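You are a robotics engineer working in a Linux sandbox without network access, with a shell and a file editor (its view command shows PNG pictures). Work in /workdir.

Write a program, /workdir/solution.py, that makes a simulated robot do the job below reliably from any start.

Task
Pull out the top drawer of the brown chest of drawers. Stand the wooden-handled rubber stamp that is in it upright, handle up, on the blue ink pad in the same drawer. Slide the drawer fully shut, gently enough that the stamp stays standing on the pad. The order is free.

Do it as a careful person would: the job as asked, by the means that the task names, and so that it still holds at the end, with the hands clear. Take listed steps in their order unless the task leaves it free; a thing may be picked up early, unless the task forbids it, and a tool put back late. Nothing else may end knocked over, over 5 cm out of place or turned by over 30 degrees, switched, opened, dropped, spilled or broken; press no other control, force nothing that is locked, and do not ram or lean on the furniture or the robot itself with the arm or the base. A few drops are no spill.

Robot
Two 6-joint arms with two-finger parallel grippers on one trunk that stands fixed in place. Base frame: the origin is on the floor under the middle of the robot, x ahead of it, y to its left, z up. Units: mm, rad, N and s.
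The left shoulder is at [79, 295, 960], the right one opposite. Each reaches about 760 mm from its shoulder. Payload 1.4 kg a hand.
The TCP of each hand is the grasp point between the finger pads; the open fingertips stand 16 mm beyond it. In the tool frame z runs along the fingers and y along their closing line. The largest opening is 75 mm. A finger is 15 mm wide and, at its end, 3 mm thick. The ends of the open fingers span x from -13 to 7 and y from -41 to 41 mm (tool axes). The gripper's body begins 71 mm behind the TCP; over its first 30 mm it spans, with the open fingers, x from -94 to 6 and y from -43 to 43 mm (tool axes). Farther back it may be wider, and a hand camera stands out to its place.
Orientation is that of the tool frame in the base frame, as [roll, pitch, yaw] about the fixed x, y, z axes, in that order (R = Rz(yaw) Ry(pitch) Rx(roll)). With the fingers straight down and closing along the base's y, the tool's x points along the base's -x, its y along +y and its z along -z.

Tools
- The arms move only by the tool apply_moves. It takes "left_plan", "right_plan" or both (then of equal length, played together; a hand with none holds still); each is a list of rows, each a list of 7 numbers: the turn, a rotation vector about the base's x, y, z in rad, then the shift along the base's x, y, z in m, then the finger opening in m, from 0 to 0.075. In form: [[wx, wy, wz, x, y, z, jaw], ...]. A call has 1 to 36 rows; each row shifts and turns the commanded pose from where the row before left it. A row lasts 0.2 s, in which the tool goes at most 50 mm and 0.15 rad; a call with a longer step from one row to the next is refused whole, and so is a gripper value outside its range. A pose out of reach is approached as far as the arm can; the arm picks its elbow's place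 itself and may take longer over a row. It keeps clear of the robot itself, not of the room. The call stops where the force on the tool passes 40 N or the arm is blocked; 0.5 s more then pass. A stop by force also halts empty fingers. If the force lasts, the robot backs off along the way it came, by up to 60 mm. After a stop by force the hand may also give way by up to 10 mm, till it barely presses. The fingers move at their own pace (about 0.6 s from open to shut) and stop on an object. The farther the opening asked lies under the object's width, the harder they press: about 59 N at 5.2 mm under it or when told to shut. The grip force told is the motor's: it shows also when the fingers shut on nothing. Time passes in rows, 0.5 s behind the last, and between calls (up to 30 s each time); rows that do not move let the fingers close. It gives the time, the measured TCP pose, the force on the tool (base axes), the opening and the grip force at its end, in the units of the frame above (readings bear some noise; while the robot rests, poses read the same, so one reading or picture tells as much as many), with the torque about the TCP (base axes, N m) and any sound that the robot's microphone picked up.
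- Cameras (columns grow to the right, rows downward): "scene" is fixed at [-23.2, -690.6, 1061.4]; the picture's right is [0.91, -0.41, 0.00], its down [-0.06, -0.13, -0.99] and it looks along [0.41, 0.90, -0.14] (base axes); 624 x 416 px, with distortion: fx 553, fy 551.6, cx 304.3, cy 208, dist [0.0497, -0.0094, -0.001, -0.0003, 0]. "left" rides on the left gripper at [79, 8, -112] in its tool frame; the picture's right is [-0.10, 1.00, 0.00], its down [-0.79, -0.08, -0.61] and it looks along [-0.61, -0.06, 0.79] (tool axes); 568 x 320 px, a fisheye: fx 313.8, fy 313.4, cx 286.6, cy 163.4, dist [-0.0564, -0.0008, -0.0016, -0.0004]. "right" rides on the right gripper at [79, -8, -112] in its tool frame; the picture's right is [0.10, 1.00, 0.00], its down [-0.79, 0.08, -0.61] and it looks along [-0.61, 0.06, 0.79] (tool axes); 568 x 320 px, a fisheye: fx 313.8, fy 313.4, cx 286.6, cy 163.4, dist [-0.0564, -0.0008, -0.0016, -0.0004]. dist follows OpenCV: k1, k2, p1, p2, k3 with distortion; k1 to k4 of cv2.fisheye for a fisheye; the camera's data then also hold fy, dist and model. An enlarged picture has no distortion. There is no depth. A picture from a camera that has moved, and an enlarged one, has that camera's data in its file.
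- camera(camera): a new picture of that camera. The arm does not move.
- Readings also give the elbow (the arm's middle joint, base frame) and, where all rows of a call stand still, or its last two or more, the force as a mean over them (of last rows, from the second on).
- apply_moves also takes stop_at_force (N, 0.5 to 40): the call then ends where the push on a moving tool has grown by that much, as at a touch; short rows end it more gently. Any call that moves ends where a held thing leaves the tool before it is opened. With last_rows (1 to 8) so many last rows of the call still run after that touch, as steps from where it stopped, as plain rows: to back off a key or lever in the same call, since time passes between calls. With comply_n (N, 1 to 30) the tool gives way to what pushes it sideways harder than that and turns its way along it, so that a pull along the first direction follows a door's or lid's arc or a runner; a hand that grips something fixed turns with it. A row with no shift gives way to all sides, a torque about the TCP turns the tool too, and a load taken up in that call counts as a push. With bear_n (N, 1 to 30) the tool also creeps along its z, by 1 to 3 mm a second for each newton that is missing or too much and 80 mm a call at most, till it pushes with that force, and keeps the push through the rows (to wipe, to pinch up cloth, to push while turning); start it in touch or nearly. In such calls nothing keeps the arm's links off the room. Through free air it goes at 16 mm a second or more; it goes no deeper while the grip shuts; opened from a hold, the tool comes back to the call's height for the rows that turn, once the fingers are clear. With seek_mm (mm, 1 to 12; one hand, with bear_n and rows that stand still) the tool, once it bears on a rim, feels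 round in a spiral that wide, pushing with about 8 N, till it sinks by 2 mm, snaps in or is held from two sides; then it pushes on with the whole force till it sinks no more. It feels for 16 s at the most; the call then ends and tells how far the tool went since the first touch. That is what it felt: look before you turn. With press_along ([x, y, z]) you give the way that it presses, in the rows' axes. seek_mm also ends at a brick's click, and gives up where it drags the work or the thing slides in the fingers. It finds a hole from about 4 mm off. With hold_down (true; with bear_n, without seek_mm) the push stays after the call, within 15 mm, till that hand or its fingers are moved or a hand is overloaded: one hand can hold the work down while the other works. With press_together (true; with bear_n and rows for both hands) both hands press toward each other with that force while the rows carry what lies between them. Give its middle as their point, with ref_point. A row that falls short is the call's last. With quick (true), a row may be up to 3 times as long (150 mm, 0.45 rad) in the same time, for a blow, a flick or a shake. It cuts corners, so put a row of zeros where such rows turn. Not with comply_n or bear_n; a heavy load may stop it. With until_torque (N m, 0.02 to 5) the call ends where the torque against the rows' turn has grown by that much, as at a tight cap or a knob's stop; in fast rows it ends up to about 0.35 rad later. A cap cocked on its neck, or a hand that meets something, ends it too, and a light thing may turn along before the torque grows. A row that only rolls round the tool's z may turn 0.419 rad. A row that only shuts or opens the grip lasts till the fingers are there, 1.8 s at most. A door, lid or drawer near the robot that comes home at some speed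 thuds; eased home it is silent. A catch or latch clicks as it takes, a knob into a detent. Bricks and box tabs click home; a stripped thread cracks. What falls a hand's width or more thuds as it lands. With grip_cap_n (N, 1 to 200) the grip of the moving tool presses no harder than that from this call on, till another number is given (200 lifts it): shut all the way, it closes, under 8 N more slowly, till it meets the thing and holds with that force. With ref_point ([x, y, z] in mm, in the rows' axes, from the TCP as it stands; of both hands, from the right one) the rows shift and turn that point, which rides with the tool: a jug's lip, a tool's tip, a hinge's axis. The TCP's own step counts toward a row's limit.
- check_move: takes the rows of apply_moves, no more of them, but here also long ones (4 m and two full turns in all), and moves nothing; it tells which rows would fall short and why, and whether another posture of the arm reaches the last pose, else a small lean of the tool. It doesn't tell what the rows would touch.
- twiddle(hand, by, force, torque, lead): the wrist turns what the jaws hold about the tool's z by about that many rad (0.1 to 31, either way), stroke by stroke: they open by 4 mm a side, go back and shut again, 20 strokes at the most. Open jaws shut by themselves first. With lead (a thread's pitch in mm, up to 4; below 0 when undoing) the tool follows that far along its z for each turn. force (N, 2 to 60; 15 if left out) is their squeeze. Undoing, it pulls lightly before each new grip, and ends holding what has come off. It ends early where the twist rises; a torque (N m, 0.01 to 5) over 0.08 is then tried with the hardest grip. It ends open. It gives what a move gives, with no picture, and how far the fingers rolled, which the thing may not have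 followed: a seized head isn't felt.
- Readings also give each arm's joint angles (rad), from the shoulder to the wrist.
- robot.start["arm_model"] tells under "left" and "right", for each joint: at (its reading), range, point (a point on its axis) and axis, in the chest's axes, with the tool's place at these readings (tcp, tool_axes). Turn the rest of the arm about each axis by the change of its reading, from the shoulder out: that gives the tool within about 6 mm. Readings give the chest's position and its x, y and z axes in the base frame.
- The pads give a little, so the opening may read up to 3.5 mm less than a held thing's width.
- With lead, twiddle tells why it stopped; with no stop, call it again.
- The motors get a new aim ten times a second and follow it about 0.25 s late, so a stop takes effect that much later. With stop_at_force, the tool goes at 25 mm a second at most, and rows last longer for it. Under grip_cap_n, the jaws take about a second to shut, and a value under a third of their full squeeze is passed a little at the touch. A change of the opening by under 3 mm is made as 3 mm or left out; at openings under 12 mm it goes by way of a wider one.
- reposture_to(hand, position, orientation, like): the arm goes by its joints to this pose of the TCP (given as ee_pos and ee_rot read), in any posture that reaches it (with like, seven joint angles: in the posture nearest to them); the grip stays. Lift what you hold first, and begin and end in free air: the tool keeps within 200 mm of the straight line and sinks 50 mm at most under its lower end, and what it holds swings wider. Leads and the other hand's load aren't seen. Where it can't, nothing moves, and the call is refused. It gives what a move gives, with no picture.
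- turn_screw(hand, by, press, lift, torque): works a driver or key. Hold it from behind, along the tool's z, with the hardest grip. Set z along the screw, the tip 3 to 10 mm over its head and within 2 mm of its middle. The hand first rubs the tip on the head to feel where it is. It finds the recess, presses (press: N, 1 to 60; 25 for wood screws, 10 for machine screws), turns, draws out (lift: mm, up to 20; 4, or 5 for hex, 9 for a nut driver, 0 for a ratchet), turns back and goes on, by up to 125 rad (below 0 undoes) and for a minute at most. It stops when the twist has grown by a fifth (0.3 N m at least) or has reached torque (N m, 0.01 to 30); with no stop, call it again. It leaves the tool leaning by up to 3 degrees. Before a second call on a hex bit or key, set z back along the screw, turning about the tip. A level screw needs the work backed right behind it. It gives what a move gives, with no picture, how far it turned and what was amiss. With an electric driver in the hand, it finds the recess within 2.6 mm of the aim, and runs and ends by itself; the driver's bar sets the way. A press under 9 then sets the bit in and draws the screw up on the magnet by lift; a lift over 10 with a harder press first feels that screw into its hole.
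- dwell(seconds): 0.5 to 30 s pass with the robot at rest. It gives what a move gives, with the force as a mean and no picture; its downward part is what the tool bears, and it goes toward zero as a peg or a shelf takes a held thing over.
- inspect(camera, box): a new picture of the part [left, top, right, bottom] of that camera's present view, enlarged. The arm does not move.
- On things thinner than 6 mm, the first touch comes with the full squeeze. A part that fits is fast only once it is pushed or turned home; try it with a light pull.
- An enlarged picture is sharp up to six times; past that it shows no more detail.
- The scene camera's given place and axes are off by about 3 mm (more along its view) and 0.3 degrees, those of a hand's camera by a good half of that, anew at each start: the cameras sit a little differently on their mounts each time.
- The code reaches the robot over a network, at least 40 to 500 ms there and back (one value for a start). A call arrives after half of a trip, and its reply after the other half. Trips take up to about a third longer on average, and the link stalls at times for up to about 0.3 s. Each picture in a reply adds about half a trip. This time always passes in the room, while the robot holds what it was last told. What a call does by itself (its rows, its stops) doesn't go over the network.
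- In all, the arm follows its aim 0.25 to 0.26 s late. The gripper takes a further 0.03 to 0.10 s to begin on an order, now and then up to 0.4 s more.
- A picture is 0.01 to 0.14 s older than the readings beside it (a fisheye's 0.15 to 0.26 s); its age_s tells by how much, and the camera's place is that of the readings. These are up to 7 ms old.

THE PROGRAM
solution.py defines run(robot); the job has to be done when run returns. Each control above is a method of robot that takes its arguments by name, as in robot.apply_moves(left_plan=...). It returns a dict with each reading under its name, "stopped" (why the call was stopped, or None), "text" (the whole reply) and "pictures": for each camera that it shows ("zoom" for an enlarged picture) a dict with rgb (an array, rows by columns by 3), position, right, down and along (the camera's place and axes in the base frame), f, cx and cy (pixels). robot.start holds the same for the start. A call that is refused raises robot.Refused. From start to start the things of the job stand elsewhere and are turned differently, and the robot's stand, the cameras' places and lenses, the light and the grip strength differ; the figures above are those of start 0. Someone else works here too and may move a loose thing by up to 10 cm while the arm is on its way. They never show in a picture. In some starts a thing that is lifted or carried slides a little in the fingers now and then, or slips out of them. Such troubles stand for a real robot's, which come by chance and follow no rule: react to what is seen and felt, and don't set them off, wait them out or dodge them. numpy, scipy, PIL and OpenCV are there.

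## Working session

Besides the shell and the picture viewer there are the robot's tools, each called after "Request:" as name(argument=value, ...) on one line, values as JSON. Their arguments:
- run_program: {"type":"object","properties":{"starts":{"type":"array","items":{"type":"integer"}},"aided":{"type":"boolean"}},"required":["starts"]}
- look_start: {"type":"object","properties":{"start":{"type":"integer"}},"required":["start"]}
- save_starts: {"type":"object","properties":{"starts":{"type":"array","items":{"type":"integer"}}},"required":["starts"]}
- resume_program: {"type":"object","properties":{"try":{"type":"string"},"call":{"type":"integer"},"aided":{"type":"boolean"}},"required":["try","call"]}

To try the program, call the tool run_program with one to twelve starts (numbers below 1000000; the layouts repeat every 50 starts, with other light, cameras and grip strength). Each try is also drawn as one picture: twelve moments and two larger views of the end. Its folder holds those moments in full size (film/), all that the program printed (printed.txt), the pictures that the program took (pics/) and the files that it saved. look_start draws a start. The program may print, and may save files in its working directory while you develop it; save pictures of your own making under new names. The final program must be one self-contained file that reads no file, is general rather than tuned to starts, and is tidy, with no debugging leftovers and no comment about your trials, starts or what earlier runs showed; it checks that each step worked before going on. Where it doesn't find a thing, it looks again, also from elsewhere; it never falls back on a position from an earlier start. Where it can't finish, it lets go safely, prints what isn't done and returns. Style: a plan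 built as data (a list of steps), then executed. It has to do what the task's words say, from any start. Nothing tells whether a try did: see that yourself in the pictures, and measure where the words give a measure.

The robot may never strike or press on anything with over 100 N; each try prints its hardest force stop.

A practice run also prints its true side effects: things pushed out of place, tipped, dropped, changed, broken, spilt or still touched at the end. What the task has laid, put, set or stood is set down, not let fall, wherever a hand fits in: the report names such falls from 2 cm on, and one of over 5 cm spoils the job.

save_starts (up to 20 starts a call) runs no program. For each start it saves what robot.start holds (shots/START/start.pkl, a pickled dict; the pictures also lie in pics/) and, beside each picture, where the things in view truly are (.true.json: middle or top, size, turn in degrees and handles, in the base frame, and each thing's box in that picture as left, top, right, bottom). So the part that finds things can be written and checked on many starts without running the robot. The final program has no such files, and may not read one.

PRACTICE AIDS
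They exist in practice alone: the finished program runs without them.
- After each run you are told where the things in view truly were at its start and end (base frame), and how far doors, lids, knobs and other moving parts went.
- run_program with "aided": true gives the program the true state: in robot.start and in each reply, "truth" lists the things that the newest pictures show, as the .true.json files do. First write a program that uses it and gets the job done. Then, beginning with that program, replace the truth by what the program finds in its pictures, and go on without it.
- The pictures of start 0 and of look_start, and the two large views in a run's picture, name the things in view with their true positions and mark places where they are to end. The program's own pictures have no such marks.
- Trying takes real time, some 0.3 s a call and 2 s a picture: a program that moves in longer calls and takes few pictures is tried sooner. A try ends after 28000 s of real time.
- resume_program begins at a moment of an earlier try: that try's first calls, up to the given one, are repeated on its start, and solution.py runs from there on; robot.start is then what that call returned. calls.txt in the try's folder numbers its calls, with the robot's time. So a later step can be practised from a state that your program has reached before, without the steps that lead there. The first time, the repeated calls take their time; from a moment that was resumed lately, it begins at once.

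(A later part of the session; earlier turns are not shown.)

View /workdir/pics/m.png

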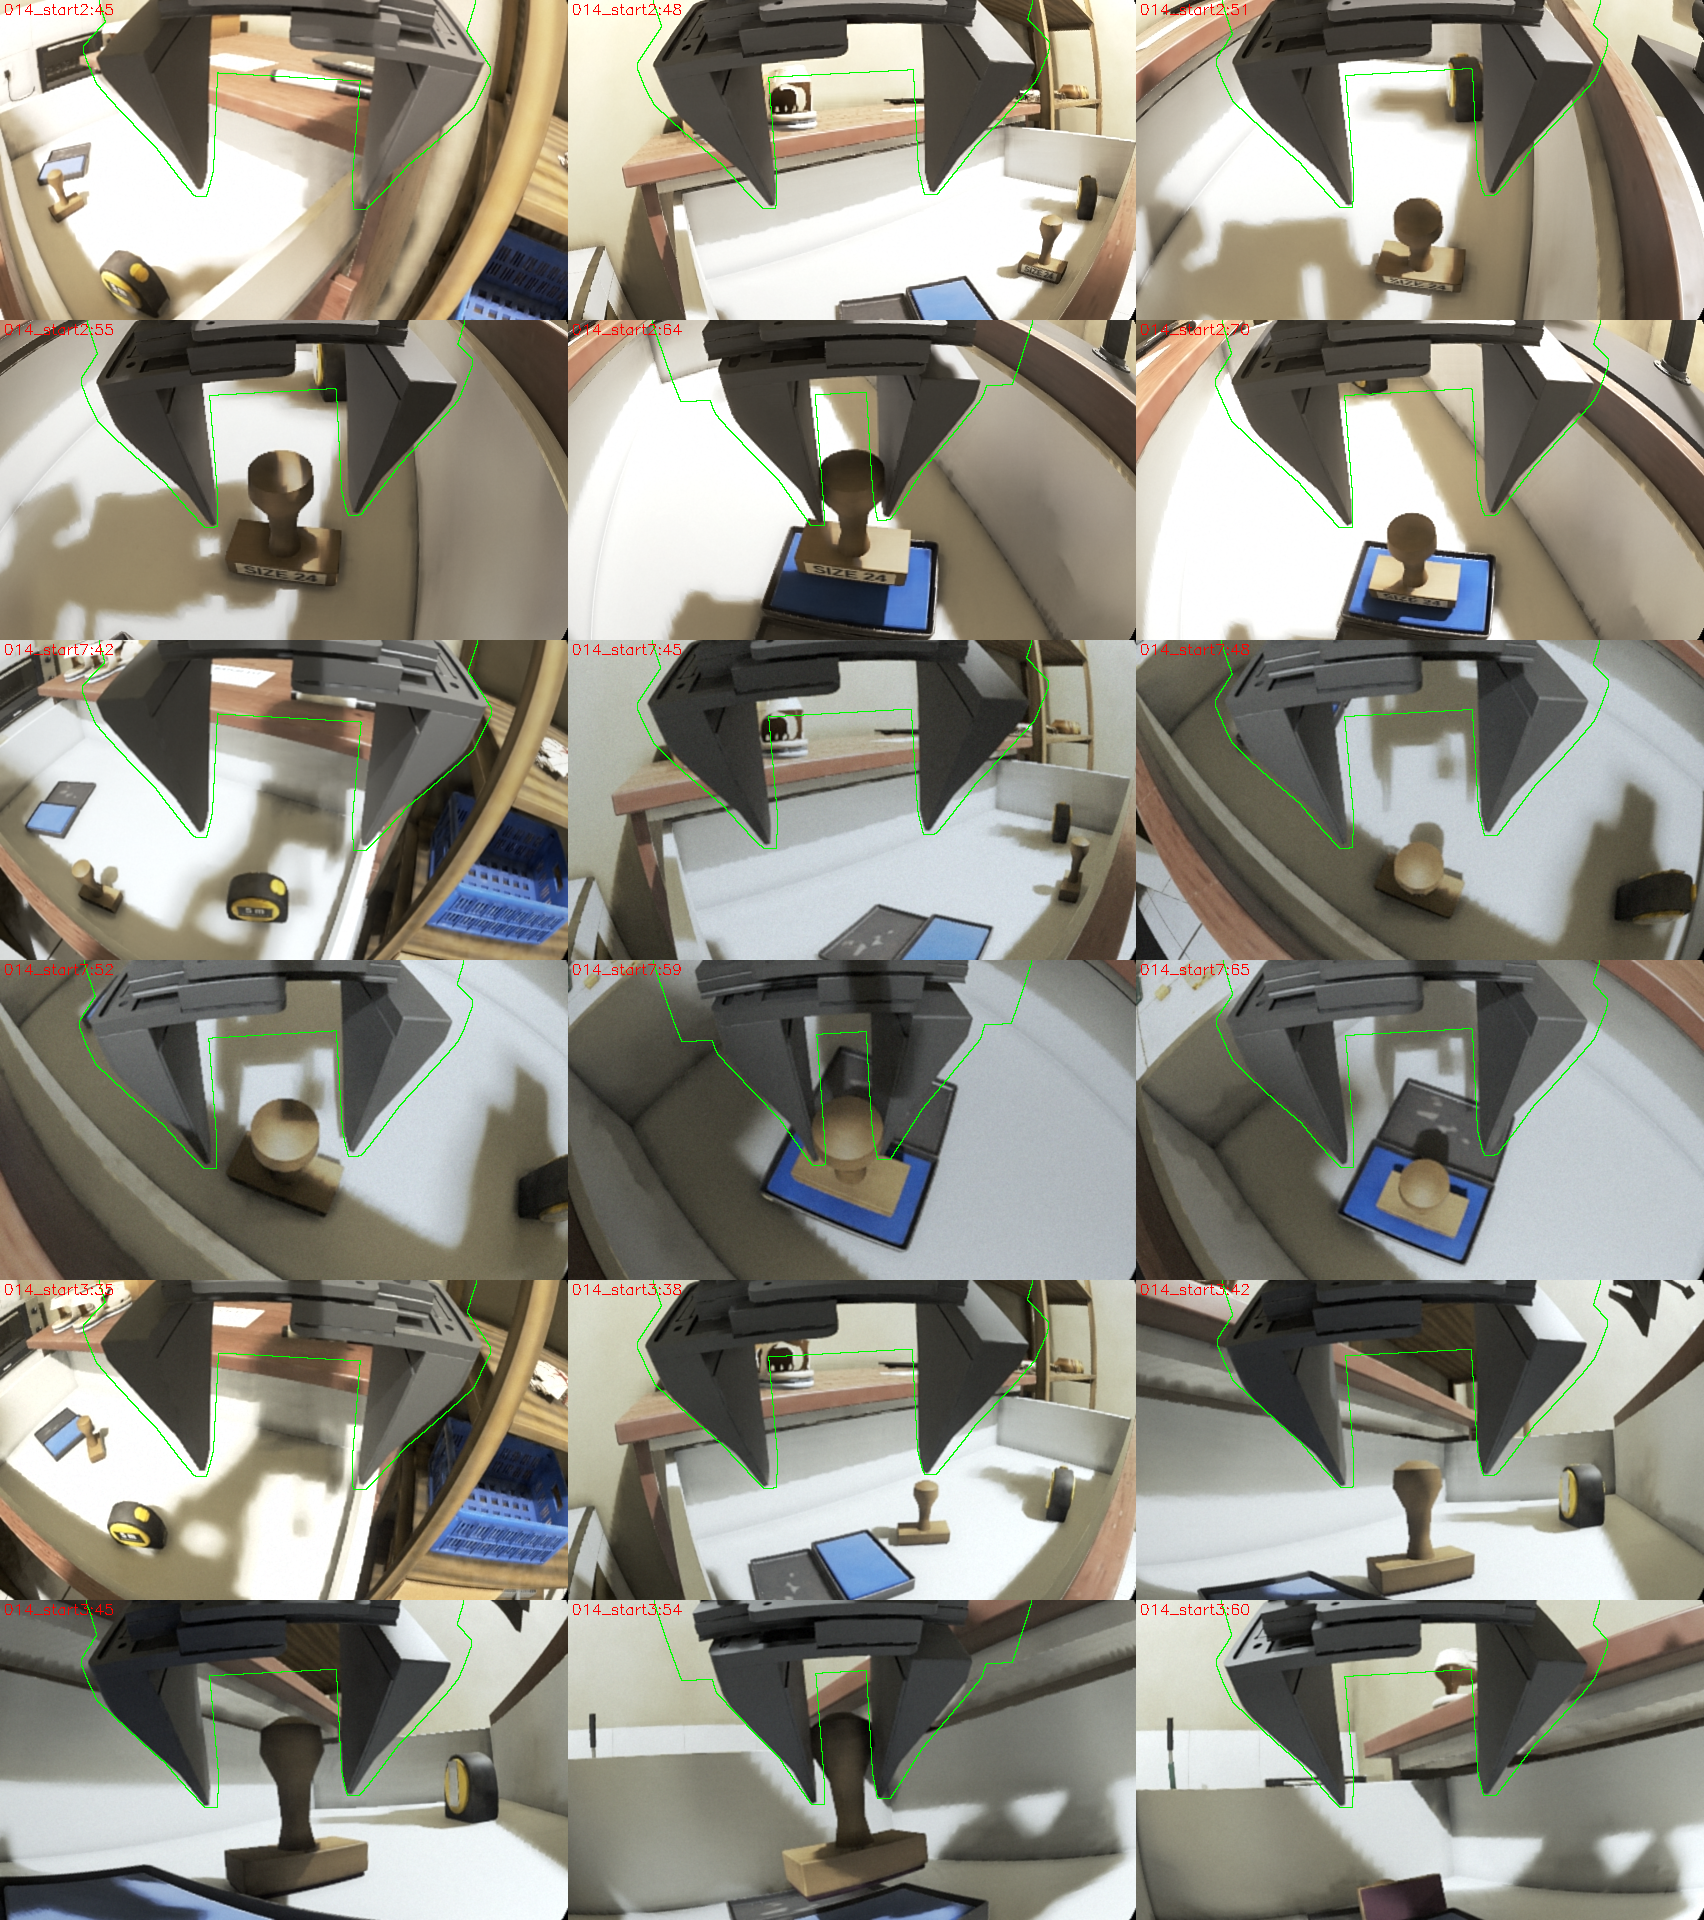

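```bash
cd /workdir/dev && ls -la && cat p1_core.py
```

```text
total 70180
drwxr-xr-x 2 agent agent     4096 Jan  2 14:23 .
drwxr-xr-x 7 agent agent     4096 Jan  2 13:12 ..
-rw-r--r-- 1 agent agent     4987 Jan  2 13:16 base.py
-rw-r--r-- 1 agent agent     1656 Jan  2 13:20 camlib.py
-rw-r--r-- 1 agent agent     1135 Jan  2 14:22 data.py
-rw-r--r-- 1 agent agent     1442 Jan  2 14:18 dbg0.py
-rw-r--r-- 1 agent agent     1034 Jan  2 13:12 e1.py
-rw-r--r-- 1 agent agent     2753 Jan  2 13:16 e2.py
-rw-r--r-- 1 agent agent     1644 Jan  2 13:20 e3.py
-rw-r--r-- 1 agent agent     3928 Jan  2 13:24 e4.py
-rw-r--r-- 1 agent agent     2830 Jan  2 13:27 e5.py
-rw-r--r-- 1 agent agent     1218 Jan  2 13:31 e6.py
-rw-r--r-- 1 agent agent     1613 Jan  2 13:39 e7.py
-rw-r--r-- 1 agent agent     1779 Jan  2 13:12 kin.py
-rw-r--r-- 1 agent agent     1127 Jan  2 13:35 knob.py
-rw-r--r-- 1 agent agent 71658992 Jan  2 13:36 knobdata.pkl
-rw-r--r-- 1 agent agent      967 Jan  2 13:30 lay.py
-rw-r--r-- 1 agent agent     1851 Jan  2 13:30 layouts.json
-rw-r--r-- 1 agent agent      303 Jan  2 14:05 lib.py
-rw-r--r-- 1 agent agent      475 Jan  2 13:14 mont.py
-rw-r--r-- 1 agent agent    15767 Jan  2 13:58 p1_core.py
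-rw-r--r-- 1 agent agent     4234 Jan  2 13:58 p2_view.py
-rw-r--r-- 1 agent agent    11743 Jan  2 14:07 p3_job.py
-rw-r--r-- 1 agent agent      104 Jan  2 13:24 quiet.py
-rw-r--r-- 1 agent agent      864 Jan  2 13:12 t1.py
-rw-r--r-- 1 agent agent      897 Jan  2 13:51 t10.py
-rw-r--r-- 1 agent agent      465 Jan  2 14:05 t11.py
-rw-r--r-- 1 agent agent     1667 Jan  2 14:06 t12.py
-rw-r--r-- 1 agent agent     1446 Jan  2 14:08 t13.py
-rw-r--r-- 1 agent agent      398 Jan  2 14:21 t14.py
-rw-r--r-- 1 agent agent      926 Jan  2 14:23 t15.py
-rw-r--r-- 1 agent agent      932 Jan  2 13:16 t2.py
-rw-r--r-- 1 agent agent     1431 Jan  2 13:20 t3.py
-rw-r--r-- 1 agent agent     1364 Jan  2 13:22 t4.py
-rw-r--r-- 1 agent agent      497 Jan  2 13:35 t5.py
-rw-r--r-- 1 agent agent     1160 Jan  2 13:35 t6.py
-rw-r--r-- 1 agent agent     2008 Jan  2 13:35 t7.py
-rw-r--r-- 1 agent agent     1136 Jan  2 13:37 t8.py
-rw-r--r-- 1 agent agent     1112 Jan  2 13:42 t9.py
-rw-r--r-- 1 agent agent      460 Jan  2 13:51 x1.py
-rw-r--r-- 1 agent agent     1651 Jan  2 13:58 x2.py
-rw-r--r-- 1 agent agent     2905 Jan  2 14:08 x3.py
-rw-r--r-- 1 agent agent      736 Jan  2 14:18 x4.py
"""Open the top drawer, stand the rubber stamp on the ink pad in it and shut the drawer again.

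Lengths are in mm and angles in rad. The chest's frame has its origin on the floor, midway under
the top knobs of the shut drawer, with u into the chest, v to the left and z up.
"""
from dataclasses import dataclass, replace
from itertools import combinations, product

import cv2
import numpy as np
from scipy.optimize import least_squares, minimize
from scipy.sparse.csgraph import shortest_path
from scipy.spatial.transform import Rotation


class Trouble(Exception):
    """A step did not do what it should."""


# ---------------------------------------------------------------- geometry

UP = np.array([0.0, 0.0, 1.0])


def turn(axis, angle):
    """Rotation matrices about axis 0, 1 or 2, for an angle or an array of them."""
    i, j = (axis + 1) % 3, (axis + 2) % 3
    rot = np.zeros(np.shape(angle) + (3, 3))
    rot[..., axis, axis] = 1
    rot[..., i, i] = rot[..., j, j] = np.cos(angle)
    rot[..., j, i], rot[..., i, j] = np.sin(angle), -np.sin(angle)
    return rot


def attitudes(yaws, tilts, leans=(0,)):
    """Tool orientations for all these degrees of yaw, forward tilt and sideways lean."""
    yaw, tilt, lean = np.radians(list(product(yaws, tilts, leans))).T
    return turn(2, yaw) @ turn(1, np.pi - tilt) @ turn(0, lean)


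def rotvec(rot):
    return Rotation.from_matrix(rot).as_rotvec()


def rotmat(vector):
    return Rotation.from_rotvec(vector).as_matrix()


def norm(vectors):
    return np.linalg.norm(vectors, axis=-1)


def unit(vectors):
    return vectors / norm(vectors)[..., None]


def half_turns(angle):
    """The angle, less whole half turns."""
    return (angle + np.pi / 2) % np.pi - np.pi / 2


def box_gaps(points, boxes):
    """Distance of each point to the nearest box (x0, x1, y0, y1, z0, z1); below zero inside."""
    gaps = np.full(points.shape[:-1], np.inf)
    for box in np.array(boxes, float).reshape(-1, 6):
        over = np.maximum(box[::2] - points, points - box[1::2])
        gaps = np.minimum(gaps, norm(np.maximum(over, 0)) + np.minimum(over.max(-1), 0))
    return gaps


# ---------------------------------------------------------------- the robot's build

SHOULDERS = {"left": np.array([60.0, 300, 960]), "right": np.array([60.0, -300, 960])}
OFFSET, UPPER_ARM, FOREARM, FOREARM_BEND, WRIST_LINK = 20.0, 264.0, 252.26, 1.3306, 74.0
TCP_TO_WRIST = np.array([-44.0, 0, -166.3])
FLANGE = turn(1, np.pi / 2)
JOINT_LOW = np.array([-2.0, -1.53, 0.43, -1.53, -1.4, -2.05])
JOINT_HIGH = np.array([2.0, 2.05, 3.05, 1.53, 1.4, 2.05])
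JOINT_STIFFNESS = np.array([80, 80, 80, 11, 10, 10]) * 1e3
PARKED = np.array([0, -0.6, 1.9, 1.35, 0, 0])
STAND = [(-200, 166, -433, 433, 795, 860), (-200, 60, -120, 120, 0, 795),
         (-110, 0, -80, 30, 860, 1800), (0, 125, 240, 360, 860, 1010),
         (0, 125, -360, -240, 860, 1010)]
OPEN = 75.0

# Balls (x, y, z, radius) that cover the tool. A finger's y counts from its inner face.
FINGER_BALLS = np.array([(4, 2, 13, 3), (-6, 2, 13, 3), (3, 3, 0, 4), (-19, 3, 0, 4),
                         (1, 6, -20, 7), (-18, 6, -20, 7), (-36, 6, -20, 7),
                         (-2, 10, -42, 11), (-32, 10, -42, 11), (-64, 10, -42, 11),
                         (-4, 12, -60, 14), (-32, 12, -60, 14), (-60, 12, -60, 14),
                         (-88, 12, -60, 14)], float)
HAND_BALLS = np.array([(x, y, -83, 24) for x in (-80, -45, -10) for y in (-25, 25)]
                      + [(-44, 0, z, 35) for z in (-115, -150, -180)]
                      + [(10, 0, -120, 15), (35, 0, -120, 15), (58, 0, -120, 15),
                         (85, 0, -120, 29)], float)
ARM_RADIUS = 42.0


def linkage(hand, q):
    """TCP, tool orientation and points along the links for joint angles q."""
    swing, lift, elbow, pitch, side, roll = np.moveaxis(q, -1, 0)
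    plane = turn(2, swing)
    fore = lift + elbow - np.pi / 2
    wrist_frame = plane @ turn(1, fore + pitch)
    shoulder = SHOULDERS[hand] + OFFSET * plane[..., 0]
    middle = shoulder + UPPER_ARM * (plane @ turn(1, lift))[..., 2]
    end = middle + FOREARM * (plane @ turn(1, fore + FOREARM_BEND))[..., 2]
    wrist = end + WRIST_LINK * wrist_frame[..., 0]
    rot = wrist_frame @ turn(2, side) @ turn(0, roll) @ FLANGE
    links = [shoulder + (middle - shoulder) * t for t in (0.7, 1)]
    links += [middle + (end - middle) * t for t in (0.25, 0.5, 0.75, 1)]
    links += [end + 40 * wrist_frame[..., 2], wrist + 62 * wrist_frame[..., 2]]
    return wrist - rot @ TCP_TO_WRIST, rot, np.stack(links, -2)


def joints_for(hand, tcp, rot):
    """Joint angles for tool poses; NaN where the arm is too short."""
    x, y, z = np.moveaxis(tcp + rot @ TCP_TO_WRIST - SHOULDERS[hand], -1, 0)
    swing = np.arctan2(y, x)
    local = turn(2, -swing) @ rot @ FLANGE.T
    pitch = (np.arctan2(-local[..., 2, 0], local[..., 0, 0]) + np.pi / 2) % (2 * np.pi) - np.pi / 2
    out, up = np.hypot(x, y) - OFFSET - WRIST_LINK * np.cos(pitch), z + WRIST_LINK * np.sin(pitch)
    cosine = (out ** 2 + up ** 2 - UPPER_ARM ** 2 - FOREARM ** 2) / (2 * UPPER_ARM * FOREARM)
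    bend = np.arccos(np.where(abs(cosine) <= 1, cosine, np.nan))
    lift = np.arctan2(out, up) - np.arctan2(FOREARM * np.sin(bend), UPPER_ARM + FOREARM * cosine)
    elbow = bend + np.pi / 2 - FOREARM_BEND
    return np.stack([swing, lift, elbow, pitch - lift - elbow + np.pi / 2,
                     np.arcsin(np.clip(local[..., 1, 0], -1, 1)),
                     np.arctan2(-local[..., 1, 2], local[..., 1, 1])], -1)


def joint_room(q):
    """How far the nearest joint is from its limit."""
    return np.nan_to_num(np.minimum(q - JOINT_LOW, JOINT_HIGH - q).min(-1), nan=-1)


def arm_balls(hand, q, jaw):
    """Centres and radii of balls that cover the arm and its tool."""
    tcp, rot, links = linkage(hand, q)
    finger = FINGER_BALLS + [0, jaw / 2, 0, 0]
    tool = np.vstack([finger, finger * [1, -1, 1, 1], HAND_BALLS])
    centres = tcp[..., None, :] + tool[:, :3] @ np.swapaxes(rot, -1, -2)
    return (np.concatenate([centres, links], -2),
            np.r_[tool[:, 3], [ARM_RADIUS] * links.shape[-2]])


def springiness(hand, q, direction):
    """How far the joints (rad) and the TCP (mm) yield per newton along a direction."""
    nudged = linkage(hand, q[..., None, :] + 1e-4 * np.eye(6))[0]
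    levers = (nudged - linkage(hand, q)[0][..., None, :]) @ direction / 1e-4
    return levers / JOINT_STIFFNESS, (levers ** 2 / JOINT_STIFFNESS).sum(-1)


# ---------------------------------------------------------------- the chest's build

KNOB_V, KNOB_ROWS, KNOB_SIZE = 201.0, (831.0, 632.0, 419.0, 191.0), 34.0
FACE_U, INNER_U, INNER_V, FLOOR_Z, TRAVEL = 25.0, 58.0, 335.0, 769.0, 343.0
CARCASS = [(12, 560, -405, 405, 926, 950), (25, 560, -400, 400, 0, 740),
           (25, 560, 350, 400, 0, 930), (25, 560, -400, -350, 0, 930)]
SURROUNDINGS = [(35, 560, -405, 405, 950, 1040), (10, 560, -900, -465, 0, 1800)]
DRAWER = [(25, 43, -378, 378, 740, 925), (43, 58, -350, 350, 740, 895),
          (43, 500, 335, 350, 740, 895), (43, 500, -350, -335, 740, 895),
          (43, 500, -350, 350, 740, FLOOR_Z)]
KNOBS = [(-8, 25, v - 17, v + 17, KNOB_ROWS[0] - 17, KNOB_ROWS[0] + 17) for v in (KNOB_V, -KNOB_V)]


@dataclass(frozen=True)
class Chest:
    """Where the chest stands and how far its top drawer is out."""
    x: float
    y: float
    yaw: float
    out: float = 0.0

    @property
    def axes(self):
        return turn(2, self.yaw)

    @property
    def inward(self):
        return self.axes[:, 0]

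    def to_base(self, points):
        return np.asarray(points, float) @ self.axes.T + [self.x, self.y, 0]

    def from_base(self, points):
        return (points - np.array([self.x, self.y, 0])) @ self.axes

    def drawn_out(self, boxes):
        return [(u0 - self.out, u1 - self.out, *rest) for u0, u1, *rest in boxes]

    def obstacles(self):
        return CARCASS + SURROUNDINGS + self.drawn_out(DRAWER + KNOBS)

    def free_travel(self):
        """How far the drawer can come out and still keep off the robot's stand."""
        front = [(FACE_U, v, 830) for v in np.linspace(-378, 378, 64)]
        front += [(-8, v + side, 830) for v in (KNOB_V, -KNOB_V) for side in (-17, 17)]
        outs = np.arange(0, TRAVEL - 8, 2.0)
        points = self.to_base(front) - outs[:, None, None] * self.inward
        return outs[np.minimum.accumulate(box_gaps(points, STAND).min(1)) > 14].max()


# ---------------------------------------------------------------- moving an arm

class Arm:
    """One arm. `goal` is where its tool should be, `aim` what its soft joints were told."""

    def __init__(self, job, hand):
        self.job, self.hand, self.jaw = job, hand, OPEN
        self.goal = self.aim = self.pose
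        self.camera = HandView(job.readings["pictures"][hand], *self.pose, OPEN)

    def read(self, name):
        return np.array(self.job.readings[f"{self.hand}_{name}"], float)

    @property
    def pose(self):
        return self.read("ee_pos"), Rotation.from_euler("xyz", self.read("ee_rot")).as_matrix()

    @property
    def joints(self):
        return joints_for(self.hand, *self.pose)

    @property
    def other(self):
        return next(arm for arm in self.job.arms if arm is not self)

    def clearance(self, q, boxes=None, jaw=None):
        """The least gap to the stand, the parked other arm and boxes in the chest's frame."""
        centres, radii = arm_balls(self.hand, q, self.jaw if jaw is None else jaw)
        gaps = box_gaps(centres, STAND)
        if self.job.chest:
            boxes = self.job.obstacles() if boxes is None else boxes
            gaps = np.minimum(gaps, box_gaps(self.job.chest.from_base(centres), boxes))
        return (gaps - radii).min(-1)

    def gap_to(self, q, other_q):
        """The least gap to the other arm."""
        centres, radii = arm_balls(self.hand, q, OPEN)
        gaps = np.full(centres.shape[:-1], np.inf)
        for centre, radius in zip(*arm_balls(self.other.hand, other_q, OPEN)):
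            if radius > 20 or radius < 4:
                gaps = np.minimum(gaps, norm(centres - centre) - radius)
        return (gaps - radii).min(-1)

    def ease(self, tcp, rot, boxes=None, jaw=OPEN):
        """Spare room at tool poses, in mm; joints near their limits count as little room."""
        q = joints_for(self.hand, tcp, rot)
        room = np.array(200 * (joint_room(q) - 0.03))
        ok = room > 0
        room[ok] = np.minimum(room[ok], np.minimum(self.clearance(q[ok], boxes, jaw),
                                                   self.gap_to(q[ok], PARKED) - 15))
        return room

    def send(self, tcps, rots, pause=0):
        """Command these poses, a row each. Raises Trouble if the arm is stopped."""
        tcps, rots = np.vstack([self.aim[0], tcps]), np.concatenate([[self.aim[1]], rots])
        steps = np.c_[rotvec(rots[1:] @ np.swapaxes(rots[:-1], 1, 2)), np.diff(tcps, axis=0) / 1e3]
        rows = [step + [self.jaw / 1e3] for step in steps.tolist() + [[0.0] * 6] * pause]
        self.aim = tcps[-1], rots[-1]
        for first in range(0, len(rows), 36):
            reply = self.job.call("apply_moves", **{f"{self.hand}_plan": rows[first:first + 36]})
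            stop = reply["stopped"] or next((key for key in reply if "out of reach" in key), None)
            if stop:
                self.goal = self.aim = self.pose
                raise Trouble(f"the {self.hand} arm was stopped ({stop})")

    def follow(self, waypoints, step):
        """Command straight lines in joint space, in rows of `step` mm at most."""
        path, here = [], joints_for(self.hand, *self.aim)
        for there in waypoints:
            tcps, rots, _ = linkage(self.hand, np.linspace(here, there, 21))
            pace = max(norm(np.diff(tcps, axis=0)).max() / step,
                       norm(rotvec(rots[1:] @ np.swapaxes(rots[:-1], 1, 2))).max() / 0.12)
            path += list(np.linspace(here, there, int(20 * pace) + 2)[1:])
            here = there
        self.send(*linkage(self.hand, np.array(path))[:2])

    def route(self, target):
        """Joint waypoints around the obstacles, from a lazily checked random roadmap."""
        other_q = self.other.joints

        def room(q):
            return np.minimum(self.clearance(q), self.gap_to(q, other_q) - 15)

        start = self.joints
        need = min(18, room(start) - 2, room(target) - 2)
        rng = self.job.rng
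        nodes = (start + (target - start) * rng.integers(0, 3, (600, 1)) / 2
                 + rng.normal(size=(600, 6)) * rng.uniform(0.05, 0.5, (600, 1)))
        nodes = nodes[joint_room(nodes) > 0.05]
        nodes = np.vstack([start, target, PARKED, nodes[room(nodes) > max(need, 0) + 8][:120]])
        cost = norm((nodes[:, None] - nodes) * [2, 2, 2, 1, 1, 0.7]) + 0.2
        checked = set()
        for _ in range(1500):
            before = shortest_path(cost, indices=1, return_predecessors=True)[1]
            if before[0] < 0:
                break
            way = [0]
            while way[-1] != 1:
                way.append(before[way[-1]])
            for a, b in zip(way, way[1:]):
                if (a, b) not in checked:
                    if room(np.linspace(nodes[a], nodes[b], int(cost[a, b] * 25))).min() < need:
                        cost[a, b] = cost[b, a] = 0
                        break
                    checked.add((a, b))
            else:
                return [nodes[i] for i in way[1:] for _ in range(1 if i == 1 else 2)]
        raise Trouble(f"the {self.hand} arm has no clear way")

    def park(self):
        if abs(self.joints - PARKED).max() > 0.15:
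            self.goal = linkage(self.hand, PARKED)[:2]
            self.follow(self.route(PARKED), 35)

    def travel(self, tcp, rot):
        """Go to a pose by any clear way, with the other arm parked."""
        self.other.park()
        waypoints = self.route(joints_for(self.hand, tcp, rot))
        self.goal = tcp, rot
        self.follow(waypoints, 35)

    def glide(self, tcps, rot=None, step=12):
        """Go straight through one or more points, keeping the aim's lead over the goal."""
        tcps = np.vstack([self.goal[0], tcps])
        spin = np.zeros(3) if rot is None else rotvec(rot @ self.goal[1].T)
        along = np.r_[0, np.cumsum(norm(np.diff(tcps, axis=0)) + 1e-6)]
        share = np.linspace(0, 1, int(max(along[-1] / step, norm(spin) / 0.08)) + 2)[1:]
        path = np.transpose([np.interp(share * along[-1], along, column) for column in tcps.T])
        lead, self.goal = self.aim[0] - self.goal[0], (tcps[-1], rotmat(spin) @ self.goal[1])
        self.send(path + lead, rotmat(share[:, None] * spin) @ self.aim[1])

    def settle(self, tolerance=2.0):
        """Lead the aim on until the tool rests at its goal."""
        for _ in range(4):
            tcp, rot = self.pose
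            shift, spin = self.goal[0] - tcp, rotvec(self.goal[1] @ rot.T)
            if norm(shift) < tolerance and norm(spin) < tolerance / 80:
                return
            if norm(shift) > 30 or norm(spin) > 0.14:
                raise Trouble(f"something holds the {self.hand} hand back")
            aim = self.aim[0] + 0.8 * shift, rotmat(0.8 * spin) @ self.aim[1]
            if joint_room(joints_for(self.hand, *aim)) < 0:
                return
            self.send([aim[0]], [aim[1]], pause=1)

    def relax(self):
        """Take the strain out of the joints, so that the tool stays put when it lets go."""
        self.goal = self.pose
        self.follow([self.joints], 12)

    def grip(self, jaw):
        """Move the fingers; gives the opening that they end at."""
        self.jaw = jaw
        self.send([self.aim[0]], [self.aim[1]], pause=1)
        return float(self.read("grip_width"))
```

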